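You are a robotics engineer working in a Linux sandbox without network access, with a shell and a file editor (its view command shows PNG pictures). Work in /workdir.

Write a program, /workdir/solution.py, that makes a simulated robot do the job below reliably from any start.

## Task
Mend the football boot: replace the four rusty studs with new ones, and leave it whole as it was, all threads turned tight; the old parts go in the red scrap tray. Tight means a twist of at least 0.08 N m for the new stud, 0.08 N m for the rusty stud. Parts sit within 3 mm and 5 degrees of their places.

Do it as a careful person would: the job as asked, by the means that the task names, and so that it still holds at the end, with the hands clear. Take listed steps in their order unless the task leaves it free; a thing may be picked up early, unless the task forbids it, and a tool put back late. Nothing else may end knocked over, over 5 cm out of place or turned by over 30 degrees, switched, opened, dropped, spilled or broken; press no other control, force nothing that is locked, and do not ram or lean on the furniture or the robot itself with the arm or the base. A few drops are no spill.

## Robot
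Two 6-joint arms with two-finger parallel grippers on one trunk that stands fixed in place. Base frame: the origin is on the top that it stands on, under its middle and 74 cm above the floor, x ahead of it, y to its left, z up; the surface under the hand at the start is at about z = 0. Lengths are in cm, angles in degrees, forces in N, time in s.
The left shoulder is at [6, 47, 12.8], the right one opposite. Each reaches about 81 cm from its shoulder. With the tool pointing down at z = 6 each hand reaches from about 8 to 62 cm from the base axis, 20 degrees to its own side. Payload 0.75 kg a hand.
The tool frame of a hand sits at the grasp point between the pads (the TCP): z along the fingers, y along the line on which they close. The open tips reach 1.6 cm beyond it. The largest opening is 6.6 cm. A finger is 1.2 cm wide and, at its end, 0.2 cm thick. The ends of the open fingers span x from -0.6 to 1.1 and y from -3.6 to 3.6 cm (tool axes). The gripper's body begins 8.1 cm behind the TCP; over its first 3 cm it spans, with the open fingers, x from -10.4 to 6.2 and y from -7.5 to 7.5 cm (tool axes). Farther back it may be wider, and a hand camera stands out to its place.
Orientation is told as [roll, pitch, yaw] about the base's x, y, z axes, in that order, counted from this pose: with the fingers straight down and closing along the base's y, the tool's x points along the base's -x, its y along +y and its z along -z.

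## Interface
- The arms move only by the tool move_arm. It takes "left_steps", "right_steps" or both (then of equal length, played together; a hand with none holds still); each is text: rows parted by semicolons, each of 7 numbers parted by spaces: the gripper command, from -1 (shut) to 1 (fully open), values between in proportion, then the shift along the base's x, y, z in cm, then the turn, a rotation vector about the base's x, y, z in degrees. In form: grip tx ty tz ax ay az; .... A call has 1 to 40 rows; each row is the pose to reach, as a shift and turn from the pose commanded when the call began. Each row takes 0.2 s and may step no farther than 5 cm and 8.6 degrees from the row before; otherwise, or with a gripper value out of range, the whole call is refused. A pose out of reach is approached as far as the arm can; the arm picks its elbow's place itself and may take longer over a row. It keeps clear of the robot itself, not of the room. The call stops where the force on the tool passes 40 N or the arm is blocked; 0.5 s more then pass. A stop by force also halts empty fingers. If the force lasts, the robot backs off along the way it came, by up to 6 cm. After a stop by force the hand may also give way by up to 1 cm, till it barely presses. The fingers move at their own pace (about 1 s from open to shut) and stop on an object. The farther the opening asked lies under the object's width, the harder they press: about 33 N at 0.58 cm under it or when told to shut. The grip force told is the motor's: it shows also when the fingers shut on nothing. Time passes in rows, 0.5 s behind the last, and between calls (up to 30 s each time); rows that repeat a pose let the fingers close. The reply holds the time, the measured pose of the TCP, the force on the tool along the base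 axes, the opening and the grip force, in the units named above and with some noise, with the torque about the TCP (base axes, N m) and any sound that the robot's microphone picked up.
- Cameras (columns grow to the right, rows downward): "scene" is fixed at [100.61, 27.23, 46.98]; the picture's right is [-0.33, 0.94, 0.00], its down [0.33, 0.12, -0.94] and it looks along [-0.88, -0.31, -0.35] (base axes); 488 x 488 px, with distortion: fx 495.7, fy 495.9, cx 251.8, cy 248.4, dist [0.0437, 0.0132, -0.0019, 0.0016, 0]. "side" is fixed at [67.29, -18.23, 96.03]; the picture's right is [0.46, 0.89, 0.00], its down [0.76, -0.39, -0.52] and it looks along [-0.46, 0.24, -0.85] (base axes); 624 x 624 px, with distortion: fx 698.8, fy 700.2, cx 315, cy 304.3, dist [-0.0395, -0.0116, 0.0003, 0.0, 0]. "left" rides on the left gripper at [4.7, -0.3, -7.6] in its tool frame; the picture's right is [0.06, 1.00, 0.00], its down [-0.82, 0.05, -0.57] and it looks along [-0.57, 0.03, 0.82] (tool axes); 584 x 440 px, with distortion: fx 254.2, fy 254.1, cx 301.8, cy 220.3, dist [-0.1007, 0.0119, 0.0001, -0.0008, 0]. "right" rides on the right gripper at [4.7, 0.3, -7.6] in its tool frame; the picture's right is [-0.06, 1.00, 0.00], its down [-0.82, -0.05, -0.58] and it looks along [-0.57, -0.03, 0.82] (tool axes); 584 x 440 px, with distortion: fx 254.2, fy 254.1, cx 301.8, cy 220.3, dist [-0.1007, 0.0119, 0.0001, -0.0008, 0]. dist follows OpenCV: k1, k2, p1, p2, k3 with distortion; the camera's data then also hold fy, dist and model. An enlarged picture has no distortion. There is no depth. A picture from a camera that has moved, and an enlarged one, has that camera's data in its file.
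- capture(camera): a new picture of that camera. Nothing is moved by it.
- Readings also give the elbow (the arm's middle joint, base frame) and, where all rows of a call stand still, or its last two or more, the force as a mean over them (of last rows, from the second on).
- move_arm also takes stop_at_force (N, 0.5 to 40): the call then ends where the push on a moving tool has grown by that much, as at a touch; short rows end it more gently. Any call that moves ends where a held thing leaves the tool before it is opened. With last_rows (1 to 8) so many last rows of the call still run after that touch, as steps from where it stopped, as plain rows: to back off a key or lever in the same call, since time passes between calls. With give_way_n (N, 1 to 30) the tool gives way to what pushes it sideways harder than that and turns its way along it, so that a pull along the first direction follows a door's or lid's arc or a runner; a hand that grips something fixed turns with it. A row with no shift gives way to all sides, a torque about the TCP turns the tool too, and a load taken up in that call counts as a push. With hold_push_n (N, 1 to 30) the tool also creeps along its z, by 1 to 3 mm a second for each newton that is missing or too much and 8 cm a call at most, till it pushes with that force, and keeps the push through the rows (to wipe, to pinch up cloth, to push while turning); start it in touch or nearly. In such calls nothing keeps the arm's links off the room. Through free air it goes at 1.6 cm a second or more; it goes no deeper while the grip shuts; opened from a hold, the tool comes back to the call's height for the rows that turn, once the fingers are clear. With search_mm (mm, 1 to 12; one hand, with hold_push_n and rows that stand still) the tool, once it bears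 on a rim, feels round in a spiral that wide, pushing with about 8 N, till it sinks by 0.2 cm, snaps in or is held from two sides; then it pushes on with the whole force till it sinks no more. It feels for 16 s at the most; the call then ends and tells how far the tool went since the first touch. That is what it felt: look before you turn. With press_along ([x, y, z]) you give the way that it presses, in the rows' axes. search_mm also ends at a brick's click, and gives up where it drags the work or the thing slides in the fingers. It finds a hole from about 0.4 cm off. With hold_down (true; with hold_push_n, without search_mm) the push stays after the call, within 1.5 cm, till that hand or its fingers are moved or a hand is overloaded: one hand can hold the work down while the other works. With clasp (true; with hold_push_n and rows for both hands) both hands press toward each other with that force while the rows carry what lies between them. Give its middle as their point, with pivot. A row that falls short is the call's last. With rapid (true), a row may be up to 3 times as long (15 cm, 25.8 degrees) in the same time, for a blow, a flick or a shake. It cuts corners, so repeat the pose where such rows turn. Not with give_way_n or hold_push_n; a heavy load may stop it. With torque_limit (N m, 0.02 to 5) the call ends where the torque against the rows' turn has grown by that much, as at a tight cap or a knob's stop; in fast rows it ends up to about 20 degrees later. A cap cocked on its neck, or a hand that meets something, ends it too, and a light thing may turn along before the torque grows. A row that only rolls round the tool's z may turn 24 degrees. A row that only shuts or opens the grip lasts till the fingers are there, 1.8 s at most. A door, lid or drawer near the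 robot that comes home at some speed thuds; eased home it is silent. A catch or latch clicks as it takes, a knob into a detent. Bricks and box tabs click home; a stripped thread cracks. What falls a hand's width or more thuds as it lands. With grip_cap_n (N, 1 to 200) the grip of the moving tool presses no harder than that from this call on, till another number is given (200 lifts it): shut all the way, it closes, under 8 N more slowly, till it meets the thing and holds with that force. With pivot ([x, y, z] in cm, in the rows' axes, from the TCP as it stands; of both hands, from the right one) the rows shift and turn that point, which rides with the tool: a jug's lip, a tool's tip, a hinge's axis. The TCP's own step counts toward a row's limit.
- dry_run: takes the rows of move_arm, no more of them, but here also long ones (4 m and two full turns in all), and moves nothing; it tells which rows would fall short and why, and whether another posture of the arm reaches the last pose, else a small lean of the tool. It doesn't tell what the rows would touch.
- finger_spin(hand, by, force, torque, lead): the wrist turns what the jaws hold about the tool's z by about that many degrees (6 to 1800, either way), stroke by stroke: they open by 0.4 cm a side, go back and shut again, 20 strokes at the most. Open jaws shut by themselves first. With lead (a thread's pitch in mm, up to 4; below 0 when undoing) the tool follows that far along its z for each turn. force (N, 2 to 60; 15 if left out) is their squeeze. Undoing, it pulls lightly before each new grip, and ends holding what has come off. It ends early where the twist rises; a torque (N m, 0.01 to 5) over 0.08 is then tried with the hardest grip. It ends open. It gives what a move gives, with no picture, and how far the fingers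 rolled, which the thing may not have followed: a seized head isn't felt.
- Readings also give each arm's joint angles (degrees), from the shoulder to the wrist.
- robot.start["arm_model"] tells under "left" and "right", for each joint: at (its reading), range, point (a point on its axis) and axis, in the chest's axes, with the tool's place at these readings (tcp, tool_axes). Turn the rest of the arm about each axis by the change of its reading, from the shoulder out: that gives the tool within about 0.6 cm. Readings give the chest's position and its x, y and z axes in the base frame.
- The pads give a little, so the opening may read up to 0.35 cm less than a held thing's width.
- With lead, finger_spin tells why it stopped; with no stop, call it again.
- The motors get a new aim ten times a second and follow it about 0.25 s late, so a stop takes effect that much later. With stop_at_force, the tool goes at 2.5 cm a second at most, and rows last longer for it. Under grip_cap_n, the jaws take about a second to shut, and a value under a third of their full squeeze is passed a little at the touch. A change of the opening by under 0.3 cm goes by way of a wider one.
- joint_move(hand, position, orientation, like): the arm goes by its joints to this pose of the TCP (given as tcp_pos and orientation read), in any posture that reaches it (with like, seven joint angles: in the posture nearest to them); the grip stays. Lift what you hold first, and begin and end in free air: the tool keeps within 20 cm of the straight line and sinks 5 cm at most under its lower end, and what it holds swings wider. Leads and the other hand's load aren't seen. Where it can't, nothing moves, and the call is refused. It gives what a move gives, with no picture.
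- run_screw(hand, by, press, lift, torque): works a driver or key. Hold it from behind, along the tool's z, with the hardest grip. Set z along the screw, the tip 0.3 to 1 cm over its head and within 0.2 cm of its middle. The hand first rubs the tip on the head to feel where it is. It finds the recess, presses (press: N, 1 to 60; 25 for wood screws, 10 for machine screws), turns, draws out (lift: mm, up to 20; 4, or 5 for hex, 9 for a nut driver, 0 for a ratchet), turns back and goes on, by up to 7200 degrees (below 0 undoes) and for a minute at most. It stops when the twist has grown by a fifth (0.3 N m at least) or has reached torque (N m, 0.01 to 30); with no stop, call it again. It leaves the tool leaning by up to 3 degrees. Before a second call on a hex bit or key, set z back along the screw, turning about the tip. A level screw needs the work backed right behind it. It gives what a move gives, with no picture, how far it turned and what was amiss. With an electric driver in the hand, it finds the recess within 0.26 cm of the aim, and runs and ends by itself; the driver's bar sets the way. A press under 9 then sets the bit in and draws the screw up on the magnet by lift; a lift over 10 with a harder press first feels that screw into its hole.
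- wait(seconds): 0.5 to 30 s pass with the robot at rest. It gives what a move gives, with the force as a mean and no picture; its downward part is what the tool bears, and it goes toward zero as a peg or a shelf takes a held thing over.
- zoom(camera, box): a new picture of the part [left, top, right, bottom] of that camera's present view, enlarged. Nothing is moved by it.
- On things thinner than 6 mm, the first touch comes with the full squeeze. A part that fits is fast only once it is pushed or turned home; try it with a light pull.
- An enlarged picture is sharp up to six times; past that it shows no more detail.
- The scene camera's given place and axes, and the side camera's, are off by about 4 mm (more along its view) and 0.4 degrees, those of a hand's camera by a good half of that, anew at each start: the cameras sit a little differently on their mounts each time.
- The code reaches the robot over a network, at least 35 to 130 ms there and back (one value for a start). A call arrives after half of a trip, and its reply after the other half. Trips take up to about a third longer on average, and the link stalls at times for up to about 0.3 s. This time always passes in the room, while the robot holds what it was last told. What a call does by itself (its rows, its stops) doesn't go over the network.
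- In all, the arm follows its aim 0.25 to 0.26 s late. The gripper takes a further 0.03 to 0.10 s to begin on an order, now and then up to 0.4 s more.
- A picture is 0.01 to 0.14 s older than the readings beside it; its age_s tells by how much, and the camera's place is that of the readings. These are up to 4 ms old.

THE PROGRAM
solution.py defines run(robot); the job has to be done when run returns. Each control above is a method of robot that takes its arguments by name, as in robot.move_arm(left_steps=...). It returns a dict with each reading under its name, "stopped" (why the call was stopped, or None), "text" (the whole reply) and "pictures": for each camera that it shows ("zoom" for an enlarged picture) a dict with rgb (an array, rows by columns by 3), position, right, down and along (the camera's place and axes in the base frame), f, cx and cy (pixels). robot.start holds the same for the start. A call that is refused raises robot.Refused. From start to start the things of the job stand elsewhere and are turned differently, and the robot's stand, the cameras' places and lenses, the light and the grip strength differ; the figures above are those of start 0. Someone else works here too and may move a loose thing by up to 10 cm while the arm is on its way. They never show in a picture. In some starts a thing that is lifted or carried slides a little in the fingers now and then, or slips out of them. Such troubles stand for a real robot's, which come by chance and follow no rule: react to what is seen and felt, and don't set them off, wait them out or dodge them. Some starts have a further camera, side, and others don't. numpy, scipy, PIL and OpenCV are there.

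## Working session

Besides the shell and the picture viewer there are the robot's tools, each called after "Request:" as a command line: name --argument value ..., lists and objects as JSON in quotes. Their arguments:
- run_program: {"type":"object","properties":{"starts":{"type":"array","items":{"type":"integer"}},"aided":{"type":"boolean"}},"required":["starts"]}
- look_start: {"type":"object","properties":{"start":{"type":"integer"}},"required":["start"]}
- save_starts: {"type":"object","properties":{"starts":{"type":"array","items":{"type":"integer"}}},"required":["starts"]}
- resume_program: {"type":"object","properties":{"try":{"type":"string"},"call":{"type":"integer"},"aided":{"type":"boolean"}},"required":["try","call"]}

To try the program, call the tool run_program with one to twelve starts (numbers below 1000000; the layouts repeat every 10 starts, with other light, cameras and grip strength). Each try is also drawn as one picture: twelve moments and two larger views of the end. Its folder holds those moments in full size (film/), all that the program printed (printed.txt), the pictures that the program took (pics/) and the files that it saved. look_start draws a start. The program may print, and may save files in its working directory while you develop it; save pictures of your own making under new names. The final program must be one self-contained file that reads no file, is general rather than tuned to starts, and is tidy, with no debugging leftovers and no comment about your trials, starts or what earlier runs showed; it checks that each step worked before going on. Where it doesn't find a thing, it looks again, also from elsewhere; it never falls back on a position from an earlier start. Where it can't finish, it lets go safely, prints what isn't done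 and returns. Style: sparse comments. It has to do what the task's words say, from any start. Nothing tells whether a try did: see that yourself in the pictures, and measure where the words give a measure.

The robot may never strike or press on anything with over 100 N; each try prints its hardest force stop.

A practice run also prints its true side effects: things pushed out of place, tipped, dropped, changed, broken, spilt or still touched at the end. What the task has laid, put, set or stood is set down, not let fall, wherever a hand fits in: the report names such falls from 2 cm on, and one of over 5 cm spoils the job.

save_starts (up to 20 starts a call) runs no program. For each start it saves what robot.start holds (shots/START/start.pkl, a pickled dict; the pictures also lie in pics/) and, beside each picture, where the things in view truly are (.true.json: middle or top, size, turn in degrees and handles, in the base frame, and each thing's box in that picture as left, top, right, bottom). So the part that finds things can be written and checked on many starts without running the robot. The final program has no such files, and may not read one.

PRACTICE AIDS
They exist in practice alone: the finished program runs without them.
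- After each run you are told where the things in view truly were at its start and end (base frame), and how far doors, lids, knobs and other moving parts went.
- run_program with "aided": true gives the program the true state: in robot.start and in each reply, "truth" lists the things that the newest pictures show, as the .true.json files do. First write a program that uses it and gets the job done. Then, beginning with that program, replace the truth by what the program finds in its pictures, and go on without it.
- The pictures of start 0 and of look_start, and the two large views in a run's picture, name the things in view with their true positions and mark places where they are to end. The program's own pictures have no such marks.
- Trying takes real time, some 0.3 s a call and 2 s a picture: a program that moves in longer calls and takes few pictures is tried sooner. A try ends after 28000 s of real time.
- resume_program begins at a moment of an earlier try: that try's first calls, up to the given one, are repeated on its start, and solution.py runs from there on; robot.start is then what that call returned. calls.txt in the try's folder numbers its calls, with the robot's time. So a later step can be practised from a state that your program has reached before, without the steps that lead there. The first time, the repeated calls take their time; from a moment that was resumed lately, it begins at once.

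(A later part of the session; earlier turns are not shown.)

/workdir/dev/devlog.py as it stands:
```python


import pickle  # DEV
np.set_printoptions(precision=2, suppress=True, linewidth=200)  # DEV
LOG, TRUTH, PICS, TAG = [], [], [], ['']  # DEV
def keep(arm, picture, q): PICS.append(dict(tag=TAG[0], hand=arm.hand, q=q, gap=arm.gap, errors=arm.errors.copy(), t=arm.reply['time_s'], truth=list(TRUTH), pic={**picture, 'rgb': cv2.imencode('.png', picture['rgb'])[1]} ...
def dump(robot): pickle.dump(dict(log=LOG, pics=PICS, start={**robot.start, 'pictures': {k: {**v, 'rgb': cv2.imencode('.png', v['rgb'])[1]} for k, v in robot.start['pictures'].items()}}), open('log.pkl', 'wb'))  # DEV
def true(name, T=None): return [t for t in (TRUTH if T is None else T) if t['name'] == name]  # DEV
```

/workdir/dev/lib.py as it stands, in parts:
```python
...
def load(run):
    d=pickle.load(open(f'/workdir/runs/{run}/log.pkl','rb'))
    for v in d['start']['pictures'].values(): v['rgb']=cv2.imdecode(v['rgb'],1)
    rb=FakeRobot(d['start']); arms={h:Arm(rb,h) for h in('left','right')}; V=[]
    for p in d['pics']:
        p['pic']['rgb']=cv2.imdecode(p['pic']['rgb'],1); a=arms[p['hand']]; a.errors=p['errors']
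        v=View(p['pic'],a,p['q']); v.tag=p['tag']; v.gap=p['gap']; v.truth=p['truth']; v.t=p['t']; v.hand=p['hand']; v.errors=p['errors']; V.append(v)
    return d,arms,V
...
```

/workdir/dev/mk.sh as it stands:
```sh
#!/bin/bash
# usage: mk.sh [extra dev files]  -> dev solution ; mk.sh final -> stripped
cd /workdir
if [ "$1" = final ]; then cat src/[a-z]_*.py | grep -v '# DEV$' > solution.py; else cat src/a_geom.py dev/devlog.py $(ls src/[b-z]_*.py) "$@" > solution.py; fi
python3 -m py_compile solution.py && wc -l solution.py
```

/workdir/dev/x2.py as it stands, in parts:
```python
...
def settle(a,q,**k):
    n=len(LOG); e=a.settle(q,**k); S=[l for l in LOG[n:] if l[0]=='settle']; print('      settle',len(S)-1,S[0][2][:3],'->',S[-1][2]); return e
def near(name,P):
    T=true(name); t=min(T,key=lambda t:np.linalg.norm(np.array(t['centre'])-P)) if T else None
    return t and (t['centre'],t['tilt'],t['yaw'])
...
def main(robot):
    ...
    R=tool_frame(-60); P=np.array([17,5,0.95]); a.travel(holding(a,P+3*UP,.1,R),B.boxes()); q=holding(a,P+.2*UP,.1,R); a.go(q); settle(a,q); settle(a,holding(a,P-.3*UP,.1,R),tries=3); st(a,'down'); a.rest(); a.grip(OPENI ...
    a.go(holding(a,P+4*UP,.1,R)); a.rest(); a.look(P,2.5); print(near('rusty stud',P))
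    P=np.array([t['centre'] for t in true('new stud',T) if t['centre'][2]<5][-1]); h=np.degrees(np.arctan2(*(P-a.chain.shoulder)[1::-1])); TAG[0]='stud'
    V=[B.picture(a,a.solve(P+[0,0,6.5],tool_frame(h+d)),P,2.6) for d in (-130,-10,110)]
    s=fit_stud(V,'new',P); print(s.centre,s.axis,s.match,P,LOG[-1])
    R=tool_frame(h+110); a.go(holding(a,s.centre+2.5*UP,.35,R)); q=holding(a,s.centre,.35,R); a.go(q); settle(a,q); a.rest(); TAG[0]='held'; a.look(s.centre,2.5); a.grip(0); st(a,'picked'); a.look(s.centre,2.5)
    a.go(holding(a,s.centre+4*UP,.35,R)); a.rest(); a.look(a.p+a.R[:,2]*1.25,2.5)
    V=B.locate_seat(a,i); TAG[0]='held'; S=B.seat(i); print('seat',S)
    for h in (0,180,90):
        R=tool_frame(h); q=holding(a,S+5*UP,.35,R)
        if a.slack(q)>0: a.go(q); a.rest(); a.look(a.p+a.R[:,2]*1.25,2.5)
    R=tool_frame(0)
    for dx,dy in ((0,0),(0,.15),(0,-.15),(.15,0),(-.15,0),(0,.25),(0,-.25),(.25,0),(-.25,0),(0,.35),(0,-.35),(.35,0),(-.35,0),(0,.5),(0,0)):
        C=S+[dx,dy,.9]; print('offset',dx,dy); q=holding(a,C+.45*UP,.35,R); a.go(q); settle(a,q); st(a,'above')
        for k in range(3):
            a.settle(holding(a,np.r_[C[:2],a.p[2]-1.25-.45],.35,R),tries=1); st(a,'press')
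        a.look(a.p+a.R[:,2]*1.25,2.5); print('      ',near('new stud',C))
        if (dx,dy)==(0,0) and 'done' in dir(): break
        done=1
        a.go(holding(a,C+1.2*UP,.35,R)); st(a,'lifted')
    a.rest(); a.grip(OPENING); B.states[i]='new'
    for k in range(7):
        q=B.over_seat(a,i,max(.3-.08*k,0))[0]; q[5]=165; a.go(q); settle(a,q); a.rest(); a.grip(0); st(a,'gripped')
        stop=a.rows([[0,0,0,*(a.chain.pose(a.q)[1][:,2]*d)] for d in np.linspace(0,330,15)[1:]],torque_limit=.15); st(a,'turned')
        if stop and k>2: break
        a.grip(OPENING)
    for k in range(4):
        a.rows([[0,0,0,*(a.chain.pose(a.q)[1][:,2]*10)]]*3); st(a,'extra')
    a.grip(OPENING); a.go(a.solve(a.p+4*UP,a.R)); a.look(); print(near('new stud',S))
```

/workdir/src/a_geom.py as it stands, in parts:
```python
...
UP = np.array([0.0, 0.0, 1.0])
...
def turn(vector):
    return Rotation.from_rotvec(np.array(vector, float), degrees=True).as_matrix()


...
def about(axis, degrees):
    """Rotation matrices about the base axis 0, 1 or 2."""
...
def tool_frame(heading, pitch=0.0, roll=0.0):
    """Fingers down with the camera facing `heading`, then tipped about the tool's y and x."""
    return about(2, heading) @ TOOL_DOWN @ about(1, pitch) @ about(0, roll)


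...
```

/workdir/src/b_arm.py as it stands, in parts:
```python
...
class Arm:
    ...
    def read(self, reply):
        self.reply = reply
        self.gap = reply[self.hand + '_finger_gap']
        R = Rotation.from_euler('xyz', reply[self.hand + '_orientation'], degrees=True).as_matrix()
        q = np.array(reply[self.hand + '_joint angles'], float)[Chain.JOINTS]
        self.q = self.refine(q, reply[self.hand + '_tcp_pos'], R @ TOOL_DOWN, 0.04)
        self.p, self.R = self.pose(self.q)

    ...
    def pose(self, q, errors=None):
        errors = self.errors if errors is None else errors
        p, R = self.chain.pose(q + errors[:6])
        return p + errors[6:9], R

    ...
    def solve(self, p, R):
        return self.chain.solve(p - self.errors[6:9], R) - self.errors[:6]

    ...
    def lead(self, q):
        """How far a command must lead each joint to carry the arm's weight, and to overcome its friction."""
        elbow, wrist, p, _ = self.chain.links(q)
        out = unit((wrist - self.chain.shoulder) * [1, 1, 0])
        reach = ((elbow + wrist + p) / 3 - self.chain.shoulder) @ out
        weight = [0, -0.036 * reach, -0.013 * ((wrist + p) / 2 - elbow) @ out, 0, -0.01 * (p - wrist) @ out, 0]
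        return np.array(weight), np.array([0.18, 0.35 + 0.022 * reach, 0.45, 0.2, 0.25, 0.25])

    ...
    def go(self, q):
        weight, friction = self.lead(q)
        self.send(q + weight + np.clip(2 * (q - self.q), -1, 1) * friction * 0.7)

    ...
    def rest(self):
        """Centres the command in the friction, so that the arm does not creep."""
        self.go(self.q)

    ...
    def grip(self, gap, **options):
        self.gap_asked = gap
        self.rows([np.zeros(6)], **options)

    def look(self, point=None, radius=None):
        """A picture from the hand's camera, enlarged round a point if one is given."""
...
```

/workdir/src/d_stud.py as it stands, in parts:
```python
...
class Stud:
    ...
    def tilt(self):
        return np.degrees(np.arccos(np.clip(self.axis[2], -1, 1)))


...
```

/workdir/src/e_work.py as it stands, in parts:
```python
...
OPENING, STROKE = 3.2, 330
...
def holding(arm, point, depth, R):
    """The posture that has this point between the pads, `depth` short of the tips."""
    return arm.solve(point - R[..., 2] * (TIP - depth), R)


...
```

View /workdir/v/m.png

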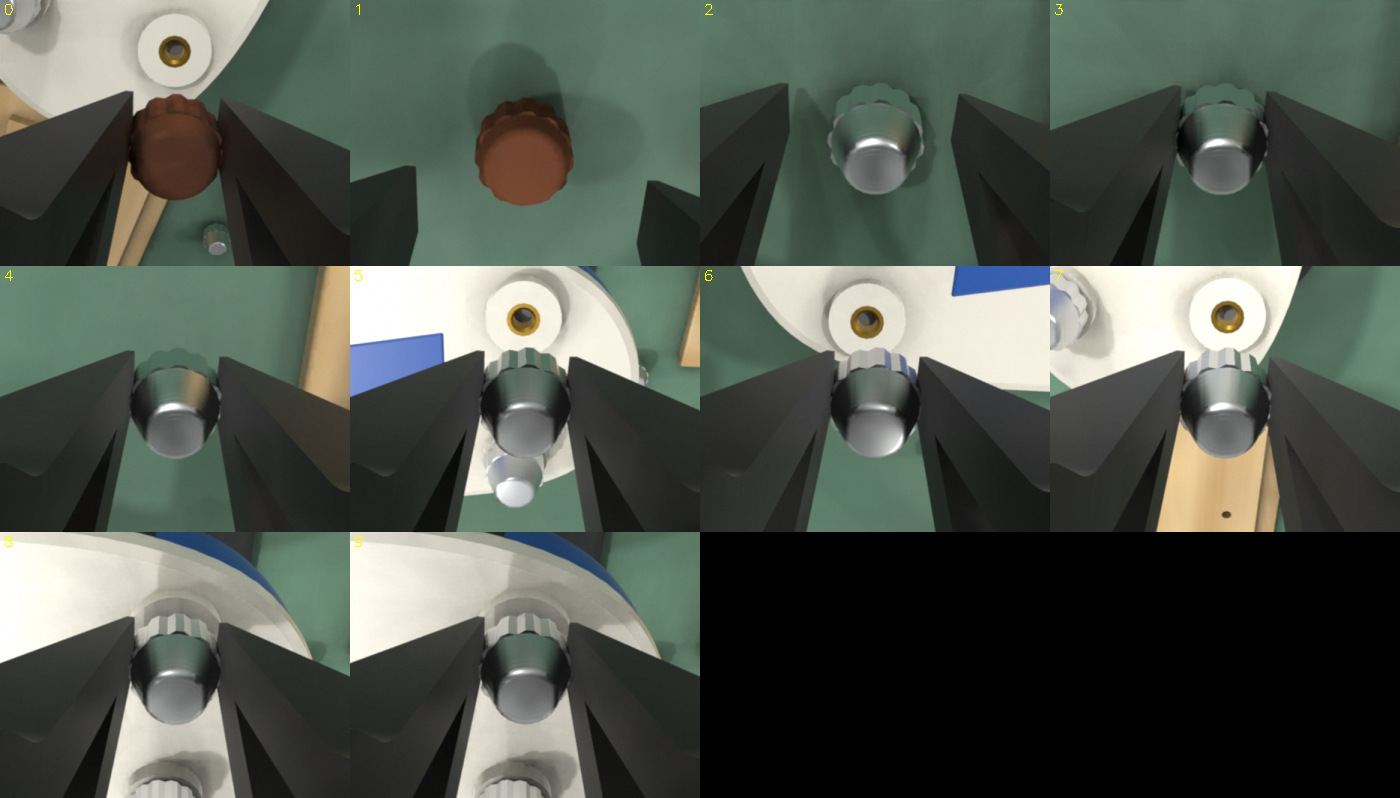

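```bash
cd /workdir; cat > dev/t6.py <<'E'
exec(open('dev/lib.py').read())
d,arms,V=load(sys.argv[1]); t0,t1=float(sys.argv[2]),float(sys.argv[3])
for l in d['log']:
    if l[0]=='send' and t0<=l[5]<=t1:
        a=arms[l[1]]; w,f=a.lead(l[2]); print('%.1f'%l[5],l[1][0],'lead/fr',(l[3]-l[2]-w)/f,'moved',l[4]-l[2],a.pose(l[4])[0],l[7],'STOP' if l[6] else '')
E
python3 dev/t6.py 017_start0 164 180;  python3 dev/t6.py 017_start0 92 95
```

```text
165.6 l lead/fr [   1.23    0.28   15.04   -1.33  -27.81 -359.71] moved [  0.15   0.02   6.6   -0.19  -7.06 -89.52] [29.6   9.92 17.11] [3.1, -4.9, 3.5] 
166.4 l lead/fr [ 0.53  1.    1.97 -0.16 -2.69 -1.14] moved [ 0.05  0.05  0.46  0.08 -0.38 -0.34] [29.52  9.92 16.83] [2.7, -3.2, 12.1] 
167.2 l lead/fr [-0.53  1.02  1.91 -0.81 -3.17  0.46] moved [ 0.01 -0.19  0.3   0.   -0.37 -0.15] [29.51  9.93 16.82] [1.9, -4.7, 15.3] 
167.9 l lead/fr [-0.72  1.12  1.58 -0.82 -2.47  1.19] moved [-0.01 -0.    0.    0.01 -0.    0.04] [29.51  9.93 16.82] [-0.5, -1.7, 12.7] 
168.9 l lead/fr [-0.12  0.21 -5.43 -0.69 10.36  1.14] moved [-0.09  0.8  -1.81  0.01  2.15  0.08] [29.59  9.93 17.15] [-1.1, 2.6, -6.1] 
169.7 l lead/fr [-0.23 -1.42  3.53 -0.75 -5.61  0.13] moved [ 0.05 -0.6   1.26 -0.09 -1.43  0.01] [29.55  9.97 16.95] [6.6, -11.7, 2.9] 
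170.5 l lead/fr [-1.29 -0.95 -0.49 -0.29  1.97  0.05] moved [-0.02 -0.06 -0.06 -0.01  0.11 -0.01] [29.56  9.99 17.02] [0.7, -2.4, -6.8] 
171.3 l lead/fr [-1.32 -0.97  0.1  -0.24  1.49  0.1 ] moved [-0.08 -0.05 -0.01 -0.04  0.13 -0.09] [29.6  10.07 17.07] [4.6, -7.9, 0.3] 
172.2 l lead/fr [ 0.35  0.92  2.29  0.15 -3.52  0.54] moved [ 0.1   0.05  0.4   0.1  -0.62 -0.01] [29.54  9.96 16.83] [3.7, -5.6, 11.7] 
172.9 l lead/fr [-1.29  0.92  2.29 -0.71 -2.9   0.54] moved [-0.05 -0.2   0.28  0.09 -0.35 -0.03] [29.54  9.97 16.83] [2.5, -6.3, 16.0] 
173.7 l lead/fr [-0.96  1.01  1.96 -1.46 -2.16  0.64] moved [ 0.   -0.01  0.03 -0.   -0.05 -0.  ] [29.54  9.96 16.83] [2.0, -6.1, 15.2] 
174.7 l lead/fr [-0.25 -0.22 -4.77 -1.12 10.12  0.84] moved [-0.03 -0.05 -1.53 -0.06  2.07  0.07] [29.53 10.08 17.66] [-2.7, 3.7, -5.0] 
175.5 l lead/fr [ 1.44  1.26  0.61 -0.71 -4.08  1.6 ] moved [ 0.13  0.2   0.1  -0.09 -0.97  0.06] [29.64  9.78 17.46] [1.9, -0.1, 5.0] 
176.3 l lead/fr [ 1.21  1.08  1.3  -0.13 -0.75  1.15] moved [ 0.03  0.23  0.19  0.01 -0.1   0.01] [29.6   9.79 17.18] [1.4, -0.8, 3.1] 
177.3 l lead/fr [ 0.91  1.04  1.86 -0.25 -2.63  1.1 ] moved [ 0.06  0.3   0.23 -0.23  0.03 -0.01] [29.59  9.88 16.82] [0.8, -1.3, 2.0] STOP
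93.2 l lead/fr [   0.     -0.      0.      0.      0.   1320.34] moved [ -0.05   0.11  -0.29   0.07   0.24 329.97] [29.54  9.91 16.72] [6.2, -6.9, 7.7] 
94.1 l lead/fr [ 0.   -0.57 -5.01 -0.    9.45  0.  ] moved [-0.05  0.58 -1.07  0.02  1.43  0.05] [29.55  9.95 16.83] [-5.0, 7.2, -28.2] 
94.9 l lead/fr [ 0.  0. -0.  0.  0.  0.] moved [ 0.04  0.02 -0.04 -0.01  0.04  0.02] [29.53  9.94 16.84] [1.4, -2.1, -0.9] 
```

```bash
cd /workdir; python3 - <<'E'
s=open('dev/x2.py').read()
a=s.index("    for h in (0,180,90):"); b=s.index("    a.rest(); a.grip(OPENING); B.states[i]='new'")
s=s[:a]+'''    def trial(dx,dy,tilt):
        R=turn([tilt[0],tilt[1],0])@tool_frame(0); C=S+[dx,dy,0]-R[:,2]*.9; print('offset',dx,dy,tilt)
        q=holding(a,C+.4*UP,.35,R); a.go(q); a.settle(q); out=[a.p.copy()]
        for k in range(5):
            try: a.settle(holding(a,np.r_[C[:2],a.p[2]+R[2,2]*1.25-.22],.35,R),tries=1)
            except Trouble as e: print('STOP',e)
            out.append(a.p.copy())
        print('    z',np.array(out)[:,2]+R[2,2]*1.25-S[2],'dxy',out[-1][:2]-out[0][:2],a.reply['left_contact_force'])
        a.look(a.p+a.R[:,2]*1.25,2.5); print('      ',near('new stud',C),true('football boot')[0]['centre'] if true('football boot') else '')
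    def out():
        z=a.p[2]
        for k in range(3):
            try:
                a.go(a.q+[0,0,0,0,0,8*k]); a.go(a.solve(a.p+.7*UP,a.R))
            except Trouble as e: print('STOP',e)
            if a.p[2]>z+.45: break
        print('    lifted',k,a.p[2]-z,a.gap); a.go(a.solve(a.p+.5*UP,a.R))
    a.go(holding(a,S+3*UP,.35,tool_frame(0)))
    for dx,dy,t in ((0,0,(0,0)),(0,-.12,(0,0)),(.12,0,(0,0)),(-.12,0,(0,0)),(0,.2,(0,0)),(0,-.2,(0,0)),(.2,0,(0,0)),(-.2,0,(0,0)),(0,.3,(0,0)),(0,-.3,(0,0)),(.3,0,(0,0)),(-.3,0,(0,0)),(0,.45,(0,0)),(0,0,(6,0)),(0,0,(0,6)),(0,0,(12,0)),(0,0,(0,12)),(0,0,(20,0))):
        trial(dx,dy,t); out()
    trial(0,0,(0,0))
'''+s[b:]
open('dev/x2.py','w').write(s)
E
dev/mk.sh dev/x2.py
```

```text
860 solution.py
```

Request:
run_program --starts '[0]' --aided true

```text
start 0: the program crashed; ended at 294 s after 309 calls; force stops 1, the hardest at 40 N; side effects: fb stud5 is still touched; picture: runs/018_start0/film.png
truly, at the start (base frame, cm): new stud middle [20.9, 24.9, 1.1], turned 39.0 degrees; new stud middle [34.3, 9.8, 15.1], turned -90.0 degrees; new stud middle [38.3, 25.2, 1.1], turned -61.0 degrees; new stud middle [37.7, 16.6, 1.1], turned -144.0 degrees; new stud middle [29.0, -8.2, 15.1], turned -90.0 degrees; new stud middle [40.6, 32.3, 1.1], turned 68.0 degrees; rusty stud middle [29.7, 9.8, 14.9], turned -90.0 degrees; rusty stud middle [28.8, -2.6, 14.9], turned -90.0 degrees; rusty stud middle [35.5, -2.6, 14.9], turned -90.0 degrees; rusty stud middle [34.9, -8.2, 14.9], turned -90.0 degrees; scrap top [29.2, -26.3, 0.4], turned -83.0 degrees; football boot middle [32.0, -0.7, 7.3], turned -90.0 degrees; stud board middle [31.0, 27.8, 0.9], turned -90.0 degrees; red scrap tray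 middle [29.2, -26.3, 1.2], turned -83.0 degrees
truly, at the end (base frame, cm): new stud middle [20.9, 24.9, 1.1], turned 39.0 degrees; new stud middle [34.3, 9.8, 15.1], turned -90.0 degrees; new stud middle [38.3, 25.2, 1.1], turned -61.0 degrees; new stud middle [37.7, 16.6, 1.1], turned -144.0 degrees; new stud middle [29.0, -8.2, 15.1], turned -90.0 degrees; new stud middle [29.7, 9.8, 15.7], turned -16.0 degrees; rusty stud middle [17.6, 4.7, 0.9], turned -44.0 degrees; rusty stud middle [28.7, -2.6, 14.9], turned -90.0 degrees; rusty stud middle [35.4, -2.6, 14.9], turned -90.0 degrees; rusty stud middle [34.9, -8.2, 14.9], turned -90.0 degrees; scrap top [29.2, -26.3, 0.4], turned -83.0 degrees; football boot middle [31.9, -0.7, 7.3], turned -90.0 degrees; stud board middle [31.0, 27.8, 0.9], turned -90.0 degrees; red scrap tray middle [29.2, -26.3, 1.2], turned -83.0 degrees
7, -3.5, 13.7]
       ([29.8, 9.5, 15.6], 0, -16.0) [32.0, -0.7, 7.3]
    lifted 1 0.9602476446981782 1.63
offset 0.2 0 (0, 0)
    z [1.25 1.17 1.11 1.11 1.11 1.11] dxy [-0.   -0.07] [3.1, -4.4, 12.4]
       ([30.1, 9.8, 15.6], 0, -15.0) [32.0, -0.7, 7.3]
    lifted 0 0.5597098052588869 1.63
offset -0.2 0 (0, 0)
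    z [1.31 1.09 1.08 1.08 1.08 1.08] dxy [0.05 0.05] [0.3, 1.1, 8.5]
       ([29.7, 9.8, 15.6], 1, -15.0) [31.9, -0.7, 7.3]
    lifted 1 0.9094666190809377 1.63
offset 0 0.3 (0, 0)
    z [1.27 1.11 1.1  1.11 1.11 1.12] dxy [ 0.02 -0.02] [-2.1, 2.3, 4.1]
       ([29.9, 10.1, 15.6], 1, -15.0) [31.9, -0.7, 7.3]
    lifted 1 0.8948547603935815 1.63
offset 0 -0.3 (0, 0)
    z [1.23 1.11 1.1  1.1  1.11 1.12] dxy [-0.   -0.04] [1.3, -1.1, 8.0]
       ([29.9, 9.5, 15.6], 1, -15.0) [31.9, -0.7, 7.3]
    lifted 0 0.45466358825576236 1.63
offset 0.3 0 (0, 0)
    z [1.27 1.12 1.1  1.1  1.1  1.1 ] dxy [0.02 0.01] [1.5, -2.7, 9.5]
       ([30.2, 9.8, 15.6], 0, -15.0) [31.9, -0.7, 7.3]
    lifted 0 0.5257873896161414 1.63
offset -0.3 0 (0, 0)
    z [1.27 1.17 1.11 1.11 1.11 1.11] dxy [0.15 0.01] [2.1, -1.4, 10.0]
       ([29.7, 9.8, 15.6], 0, -15.0) [31.9, -0.7, 7.3]
    lifted 1 0.9095922097699827 1.63
offset 0 0.45 (0, 0)
    z [1.26 1.15 1.13 1.14 1.12 1.13] dxy [ 0.07 -0.02] [2.7, -3.6, 11.3]
       ([29.8, 10.2, 15.6], 0, -15.0) [31.9, -0.7, 7.3]
    lifted 1 0.9331032180746703 1.63
offset 0 0 (6, 0)
Traceback (most recent call last):
  File "solution.py", line 797, in run
    try: main(robot)
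         ~~~~^^^^^^^
  File "solution.py", line 850, in main
    trial(dx,dy,t); out()
    ~~~~~^^^^^^^^^
  File "solution.py", line 833, in trial
    q=holding(a,C+.4*UP,.35,R); a.go(q); a.settle(q); out=[a.p.copy()]
                                         ~~~~~~~~^^^
  File "solution.py", line 262, in settle
    self.send(self.q + weight + step + share * friction * np.minimum(push, 1.5))
    ~~~~~~~~~^^^^^^^^^^^^^^^^^^^^^^^^^^^^^^^^^^^^^^^^^^^^^^^^^^^^^^^^^^^^^^^^^^^
  File "solution.py", line 218, in send
    raise Trouble(f'the {self.hand} arm {self.reply["stopped"]}')
<run_path>.Trouble: the left arm stopped (left hand): the force on the tool passed its limit at 40 N (the readings are from after the stop); the commanded pose is now the measured one
```

```bash
cd /workdir; sed -n '/^seat/,$p' runs/018_start0/printed.txt | cut -c1-170
```

```text
seat [29.58  9.91 14.48]
offset 0 0 (0, 0)
    z [1.37 1.22 1.13 1.06 1.06 1.06] dxy [0.01 0.04] [2.8, -7.2, 12.7]
       ([29.7, 9.8, 15.6], 0, -18.0) [32.0, -0.7, 7.3]
    lifted 0 0.45924486691297517 1.63
offset 0 -0.12 (0, 0)
    z [1.38 1.18 1.03 1.02 1.01 1.02] dxy [-0.01  0.13] [2.5, -1.4, 14.4]
       ([29.7, 9.8, 15.6], 0, -17.0) [32.0, -0.7, 7.3]
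    lifted 1 0.9420360755086143 1.63
offset 0.12 0 (0, 0)
    z [1.34 1.25 1.17 1.05 1.04 1.04] dxy [-0.1  -0.04] [1.4, -4.4, 14.4]
       ([29.7, 9.8, 15.6], 0, -17.0) [32.0, -0.7, 7.3]
    lifted 1 0.8409733316227452 1.63
offset -0.12 0 (0, 0)
    z [1.38 1.23 1.19 1.07 1.08 1.07] dxy [-0.06 -0.01] [2.5, -4.2, 13.9]
       ([29.7, 9.8, 15.6], 0, -17.0) [32.0, -0.7, 7.3]
    lifted 1 0.9257734488970648 1.63
offset 0 0.2 (0, 0)
    z [1.3  1.08 1.07 1.07 1.07 1.07] dxy [-0.11 -0.16] [1.6, -5.6, 8.4]
       ([29.7, 9.8, 15.6], 0, -16.0) [32.0, -0.7, 7.3]
    lifted 1 0.9404567606476455 1.63
offset 0 -0.2 (0, 0)
    z [1.2  1.1  1.09 1.08 1.08 1.08] dxy [ 0.04 -0.08] [2.7, -3.5, 13.7]
       ([29.8, 9.5, 15.6], 0, -16.0) [32.0, -0.7, 7.3]
    lifted 1 0.9602476446981782 1.63
offset 0.2 0 (0, 0)
    z [1.25 1.17 1.11 1.11 1.11 1.11] dxy [-0.   -0.07] [3.1, -4.4, 12.4]
       ([30.1, 9.8, 15.6], 0, -15.0) [32.0, -0.7, 7.3]
    lifted 0 0.5597098052588869 1.63
offset -0.2 0 (0, 0)
    z [1.31 1.09 1.08 1.08 1.08 1.08] dxy [0.05 0.05] [0.3, 1.1, 8.5]
       ([29.7, 9.8, 15.6], 1, -15.0) [31.9, -0.7, 7.3]
    lifted 1 0.9094666190809377 1.63
offset 0 0.3 (0, 0)
    z [1.27 1.11 1.1  1.11 1.11 1.12] dxy [ 0.02 -0.02] [-2.1, 2.3, 4.1]
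       ([29.9, 10.1, 15.6], 1, -15.0) [31.9, -0.7, 7.3]
    lifted 1 0.8948547603935815 1.63
offset 0 -0.3 (0, 0)
    z [1.23 1.11 1.1  1.1  1.11 1.12] dxy [-0.   -0.04] [1.3, -1.1, 8.0]
       ([29.9, 9.5, 15.6], 1, -15.0) [31.9, -0.7, 7.3]
    lifted 0 0.45466358825576236 1.63
offset 0.3 0 (0, 0)
    z [1.27 1.12 1.1  1.1  1.1  1.1 ] dxy [0.02 0.01] [1.5, -2.7, 9.5]
       ([30.2, 9.8, 15.6], 0, -15.0) [31.9, -0.7, 7.3]
    lifted 0 0.5257873896161414 1.63
offset -0.3 0 (0, 0)
    z [1.27 1.17 1.11 1.11 1.11 1.11] dxy [0.15 0.01] [2.1, -1.4, 10.0]
       ([29.7, 9.8, 15.6], 0, -15.0) [31.9, -0.7, 7.3]
    lifted 1 0.9095922097699827 1.63
offset 0 0.45 (0, 0)
    z [1.26 1.15 1.13 1.14 1.12 1.13] dxy [ 0.07 -0.02] [2.7, -3.6, 11.3]
       ([29.8, 10.2, 15.6], 0, -15.0) [31.9, -0.7, 7.3]
    lifted 1 0.9331032180746703 1.63
offset 0 0 (6, 0)
Traceback (most recent call last):
  File "solution.py", line 797, in run
    try: main(robot)
         ~~~~^^^^^^^
  File "solution.py", line 850, in main
    trial(dx,dy,t); out()
    ~~~~~^^^^^^^^^
  File "solution.py", line 833, in trial
    q=holding(a,C+.4*UP,.35,R); a.go(q); a.settle(q); out=[a.p.copy()]
                                         ~~~~~~~~^^^
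  File "solution.py", line 262, in settle
    self.send(self.q + weight + step + share * friction * np.minimum(push, 1.5))
    ~~~~~~~~~^^^^^^^^^^^^^^^^^^^^^^^^^^^^^^^^^^^^^^^^^^^^^^^^^^^^^^^^^^^^^^^^^^^
  File "solution.py", line 218, in send
    raise Trouble(f'the {self.hand} arm {self.reply["stopped"]}')
<run_path>.Trouble: the left arm stopped (left hand): the force on the tool passed its limit at 40 N (the readings are from after the stop); the commanded pose is now the
```

```bash
cd /workdir; python3 dev/t6.py 018_start0 284 300; python3 dev/t6.py 018_start0 168 176; tail -3 runs/018_start0/calls.txt; grep -n -i "stop" runs/018_start0/calls.txt | head
```

```text
284.1 l lead/fr [-1.28  0.39  1.56  0.33 -2.66  0.21] moved [-0.17  0.01  0.22  0.18 -0.41  0.  ] [29.6  10.34 16.87] [2.1, -4.5, 4.9] 
284.9 l lead/fr [ 1.15  0.43  1.55 -1.11 -2.02  0.07] moved [ 0.07 -0.18  0.3  -0.12 -0.37  0.09] [29.59 10.35 16.85] [5.6, -7.2, 11.5] 
285.7 l lead/fr [ 0.16  0.94  1.22 -0.13 -1.35 -0.26] moved [ 0.02 -0.08  0.1  -0.01 -0.13  0.01] [29.58 10.34 16.86] [2.9, -5.6, 12.2] 
286.5 l lead/fr [-0.14  0.98  1.09 -0.06 -0.62 -0.29] moved [-0.01 -0.03  0.07 -0.   -0.08 -0.  ] [29.58 10.35 16.85] [3.4, -3.8, 10.3] 
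287.2 l lead/fr [-0.01  1.    0.96 -0.04 -0.34 -0.27] moved [-0.   -0.01 -0.    0.02 -0.03 -0.  ] [29.59 10.33 16.85] [2.7, -3.6, 11.3] 
288.1 l lead/fr [0. 0. 0. 0. 0. 0.] moved [-0.03 -0.02 -0.01  0.01  0.01 -0.02] [29.6  10.35 16.87] [0.5, 0.3, 0.0] 
289.0 l lead/fr [ 0.   -0.38 -3.17 -0.    5.79  0.  ] moved [-0.01 -0.01 -0.71 -0.01  0.97  0.01] [29.59 10.39 17.25] [-1.5, 2.4, -5.4] 
289.9 l lead/fr [ 0.  -0.   0.   0.  -0.  32.7] moved [-0.02 -0.01 -0.15  0.1   0.16  7.69] [29.57 10.37 17.33] [1.6, -3.5, 2.8] 
290.7 l lead/fr [ 0.   -0.33 -3.23 -0.    5.81  0.01] moved [ 0.   -0.02 -0.84 -0.02  0.97  0.22] [29.58 10.37 17.79] [-2.0, 3.8, -5.1] 
291.5 l lead/fr [ 0.   -0.21 -2.54 -0.    4.37  0.01] moved [-0.01 -0.02 -0.34 -0.02  0.43  0.  ] [29.58 10.39 17.99] [-1.8, 1.8, -5.8] 
292.4 l lead/fr [ 11.44   5.34 -12.95 -16.5   23.39 -24.6 ] moved [ 1.77  4.69 -5.22 -2.96  5.36 -5.79] [29.59  9.75 17.14] [-6.3, 9.0, -3.3] 
293.6 l lead/fr [ 1.58  1.01 -0.81 -1.62  0.26 -1.2 ] moved [ 0.03  0.39 -0.16 -0.16  0.34 -0.04] [29.61  9.8  16.94] [1.2, -0.2, -0.6] STOP
168.1 l lead/fr [-0.    0.97  1.12 -0.93 -1.03  0.14] moved [-0.11  0.04  0.31  0.01 -0.1  -0.01] [29.57  9.88 16.91] [-0.4, -0.9, 4.7] 
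168.8 l lead/fr [ 1.37  0.98  1.08 -0.95 -2.13  0.15] moved [ 0.03  0.07  0.19 -0.02 -0.16  0.01] [29.55  9.89 16.75] [0.8, 0.8, 8.2] 
169.6 l lead/fr [ 1.23  0.97  1.12 -0.82 -2.48  0.11] moved [-0.   -0.02  0.05  0.   -0.03 -0.  ] [29.54  9.9  16.75] [2.2, -2.7, 14.6] 
170.4 l lead/fr [ 1.23  0.98  1.07 -0.82 -2.5   0.11] moved [-0.01 -0.03  0.05  0.02 -0.13 -0.01] [29.55  9.88 16.74] [2.6, -2.5, 15.5] 
171.2 l lead/fr [ 1.26  1.    0.93 -1.01 -2.16  0.13] moved [ 0.01 -0.06  0.07 -0.04 -0.05  0.01] [29.55  9.9  16.75] [2.5, -1.4, 14.4] 
172.1 l lead/fr [0. 0. 0. 0. 0. 0.] moved [-0.03 -0.01 -0.    0.01  0.01 -0.02] [29.56  9.91 16.76] [0.3, 0.6, 0.5] 
172.9 l lead/fr [-0.   -0.37 -3.17 -0.    5.78  0.01] moved [-0.04  0.01 -0.82  0.    0.99 -0.  ] [29.58  9.94 17.17] [-0.9, 3.5, -3.8] 
173.8 l lead/fr [ 0.  -0.   0.   0.   0.  32.7] moved [ 0.01  0.   -0.12  0.1   0.14  7.81] [29.55  9.91 17.23] [0.9, -1.2, -0.2] 
174.6 l lead/fr [ 0.   -0.32 -3.24 -0.    5.81  0.02] moved [-0.03 -0.02 -0.84  0.02  1.    0.1 ] [29.55  9.93 17.69] [-1.5, 4.3, -5.1] 
175.4 l lead/fr [ 0.   -0.2  -2.55 -0.    4.37  0.02] moved [ 0.01 -0.02 -0.57  0.    0.62  0.01] [29.55  9.92 18.  ] [-2.8, 3.5, -5.6] 
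307 291.5 s joint_move
308 292.4 s joint_move
309 293.6 s joint_move
```

```bash
cd /workdir; python3 - <<'E'
s=open('dev/x2.py').read()
a=s.index("    def trial(dx"); b=s.index("    a.rest(); a.grip(OPENING); B.states[i]='new'")
s=s[:a]+'''    def soft(f,*x,**k):
        try: f(*x,**k)
        except Trouble as e: print('    STOP',str(e)[60:90])
    def nudge(d):
        q=a.solve(a.p+d,a.R); soft(a.settle,q,tries=1); return a.p.copy()
    def trial(dx,dy,tilt,sweep=False):
        R=turn([tilt[0],tilt[1],0])@tool_frame(0); C=S+[dx-.1,dy,0]-R[:,2]*1.08; print('offset',dx,dy,tilt)
        q=holding(a,C+.45*UP,.35,R); soft(a.go,q); soft(a.settle,q); out=[a.p.copy()]
        for k in range(4):
            soft(a.settle,holding(a,np.r_[C[:2],a.p[2]+R[2,2]*1.25-.2],.35,R),tries=1)
            out.append(a.p.copy())
        print('    z',np.array(out)[:,2]+R[2,2]*1.25-S[2],'dxy',out[-1][:2]-out[0][:2],a.reply['left_contact_force'],a.gap)
        a.look(a.p+a.R[:,2]*1.25,2.5); print('      ',near('new stud',C),true('football boot')[0]['centre'] if true('football boot') else '')
        if sweep:
            p0=a.p.copy()
            for d in ([1,0,0],[1,0,0],[-1,0,0],[-1,0,0],[-1,0,0],[1,0,0],[0,1,0],[0,1,0],[0,-1,0],[0,-1,0]): print('        nudge',d,nudge(.15*np.array(d))-p0,a.reply['left_contact_force'])
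            a.look(a.p+a.R[:,2]*1.25,2.5); print('      ',near('new stud',C),true('football boot')[0]['centre'] if true('football boot') else '')
    def out(cw=0):
        if cw:
            R=about(2,-cw)@a.R; soft(a.go,a.solve(a.p+(a.R-R)[:,2]*1.25,R))
        z=a.p[2]; Z=[nudge(.3*UP)[2]-z for k in range(4)]; print('    lift after',cw,np.array(Z),a.reply['left_contact_force'],a.gap)
        if Z[-1]<.6:
            R=about(2,cw+15)@a.R; soft(a.go,a.solve(a.p+(a.R-R)[:,2]*1.25,R)); print('    again',np.array([nudge(.3*UP)[2]-z for k in range(4)]))
        soft(a.go,a.solve(a.p+.5*UP,a.R))
    a.go(holding(a,S+3*UP,.35,tool_frame(0)))
    for cap in (8,200):
        a.grip(0,grip_cap_n=cap); print('CAP',cap,a.gap,a.reply['left_grip_force'])
        trial(0,0,(0,0),True); out(); trial(-.4,0,(0,0),True); out()
        for dx,dy,t,cw in ((0,-.17,(0,0),10),(0,.17,(0,0),25),(.17,0,(0,0),60),(0,0,(6,0),0),(0,0,(12,0),0),(0,0,(0,6),0)):
            trial(dx,dy,t); out(cw)
    for dx,dy,t in ((0,0,(18,0)),(0,0,(25,0))):
        trial(dx,dy,t); out()
    trial(0,0,(0,0))
'''+s[b:]
open('dev/x2.py','w').write(s)
E
dev/mk.sh dev/x2.py
```

```text
872 solution.py
```

Request:
run_program --starts '[0]' --aided true

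```text
start 0: the program ran to its end; ended at 561 s after 601 calls; force stops 1, the hardest at 40 N; side effects: none; picture: runs/019_start0/film.png
truly, at the start (base frame, cm): new stud middle [20.9, 24.9, 1.1], turned 39.0 degrees; new stud middle [34.3, 9.8, 15.1], turned -90.0 degrees; new stud middle [38.3, 25.2, 1.1], turned -61.0 degrees; new stud middle [37.7, 16.6, 1.1], turned -144.0 degrees; new stud middle [29.0, -8.2, 15.1], turned -90.0 degrees; new stud middle [40.6, 32.3, 1.1], turned 68.0 degrees; rusty stud middle [29.7, 9.8, 14.9], turned -90.0 degrees; rusty stud middle [28.8, -2.6, 14.9], turned -90.0 degrees; rusty stud middle [35.5, -2.6, 14.9], turned -90.0 degrees; rusty stud middle [34.9, -8.2, 14.9], turned -90.0 degrees; scrap top [29.2, -26.3, 0.4], turned -83.0 degrees; football boot middle [32.0, -0.7, 7.3], turned -90.0 degrees; stud board middle [31.0, 27.8, 0.9], turned -90.0 degrees; red scrap tray middle [29.2, -26.3, 1.2], turned -83.0 degrees
truly, at the end (base frame, cm): new stud middle [20.9, 24.9, 1.1], turned 39.0 degrees; new stud middle [34.3, 9.8, 15.1], turned -90.0 degrees; new stud middle [38.3, 25.2, 1.1], turned -61.0 degrees; new stud middle [37.7, 16.6, 1.1], turned -144.0 degrees; new stud middle [29.0, -8.2, 15.1], turned -90.0 degrees; new stud middle [29.7, 9.8, 15.1], turned -110.0 degrees; rusty stud middle [17.5, 4.6, 0.9], turned -45.0 degrees; rusty stud middle [28.8, -2.6, 14.9], turned -90.0 degrees; rusty stud middle [35.5, -2.6, 14.9], turned -90.0 degrees; rusty stud middle [34.9, -8.2, 14.9], turned -90.0 degrees; scrap top [29.2, -26.3, 0.4], turned -83.0 degrees; football boot middle [32.0, -0.7, 7.3], turned -90.0 degrees; stud board middle [31.0, 27.8, 0.9], turned -90.0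 degrees; red scrap tray middle [29.2, -26.3, 1.2], turned -83.0 degrees
0.09 -0.15] [-4.7, 10.1, -2.6] 0.0
       ([29.7, 9.8, 15.6], 0, -30.0) [32.0, -0.7, 7.3]
    lift after 0 [0.17 0.32 0.47 0.63] [0.2, 1.1, -5.8] 0.0
offset 0 0 (25, 0)
    z [2.54 2.58 2.57 2.57 2.56] dxy [ 0.05 -0.11] [-5.2, 12.0, -2.4] 0.0
       ([29.7, 9.8, 15.5], 0, -32.0) [32.0, -0.7, 7.3]
    lift after 0 [0.21 0.47 0.91 1.21] [-0.9, 4.0, -4.6] 0.0
offset 0 0 (0, 0)
    z [2.55 2.55 2.55 2.56 2.56] dxy [-0.1   0.14] [-3.6, 4.4, -0.7] 0.0
       ([29.7, 9.8, 15.5], 0, -38.0) [32.0, -0.7, 7.3]
      settle 1 [ 0.05  0.01 -0.2 ] -> [ 0.03  0.01 -0.06  0.15  0.2   0.07]
   gripped      t=501.8 [29.53  9.91 16.78] q6 165 gap 1.63 F [0.4, -0.2, -0.5] M [-0.01, 0.14, -0.03]  []
   turned       t=505.2 [29.5   9.9  16.73] q6 -164 gap 1.63 F [3.2, -7.2, 6.4] M [0.43, 0.07, 0.0]  []
      settle 1 [-0.02  0.03  0.13] -> [-0.04 -0.01 -0.01 -0.1   0.02  0.07]
   gripped      t=514.0 [29.55  9.89 16.68] q6 165 gap 1.63 F [-1.0, 1.0, -0.5] M [-0.07, 0.04, 0.0]  []
   turned       t=517.3 [29.53  9.9  16.57] q6 -164 gap 1.63 F [4.9, -8.4, 5.1] M [0.28, 0.08, 0.05]  []
      settle 2 [-0.04  0.01  0.21] -> [-0.04  0.01  0.04 -0.08  0.13  0.06]
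   gripped      t=527.1 [29.52  9.87 16.53] q6 165 gap 1.63 F [0.3, -0.9, 1.9] M [0.02, 0.07, 0.01]  []
   turned       t=530.5 [29.56  9.87 16.47] q6 -164 gap 1.63 F [3.6, -7.5, 5.1] M [0.34, 0.11, 0.0]  []
      settle 1 [-0.05  0.03  0.19] -> [-0.01 -0.03  0.07 -0.05 -0.18 -0.13]
   gripped      t=539.2 [29.53  9.91 16.45] q6 165 gap 1.63 F [-0.2, -0.9, -0.2] M [0.04, 0.11, -0.03]  []
   turned       t=542.6 [29.56  9.89 16.37] q6 -164 gap 1.63 F [4.1, -8.4, 3.5] M [0.28, -0.02, 0.02]  []
      settle 2 [-0.03  0.04  0.22] -> [-0.03 -0.   -0.05 -0.04  0.05 -0.02]
   gripped      t=552.0 [29.52  9.87 16.49] q6 165 gap 1.63 F [2.4, -5.2, 2.8] M [0.14, 0.16, 0.0]  []
   turned       t=554.7 [29.5   9.86 16.47] q6 -47 gap 1.63 F [2.5, -4.5, 2.4] M [0.25, 0.18, -0.05] stopped in row 11 (left hand): the torque grew by the amount asked; the commanded pose is now the measured one []
   extra        t=555.9 [29.51  9.86 16.47] q6 -54 gap 1.63 F [0.0, 1.0, -0.1] M [-0.14, -0.33, 0.14]  []
   extra        t=557.1 [29.51  9.86 16.46] q6 -64 gap 1.63 F [-4.0, 5.1, -2.7] M [-0.29, -0.35, 0.18]  []
   extra        t=558.3 [29.51  9.88 16.47] q6 -74 gap 1.63 F [-2.5, 1.9, 0.2] M [-0.26, -0.36, 0.3]  []
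   extra        t=559.5 [29.63  9.95 16.46] q6 -84 gap 1.66 F [-1.9, 2.5, -0.1] M [0.05, -0.12, 0.21]  []
([29.7, 9.8, 15.1], 0, -110.0)
```

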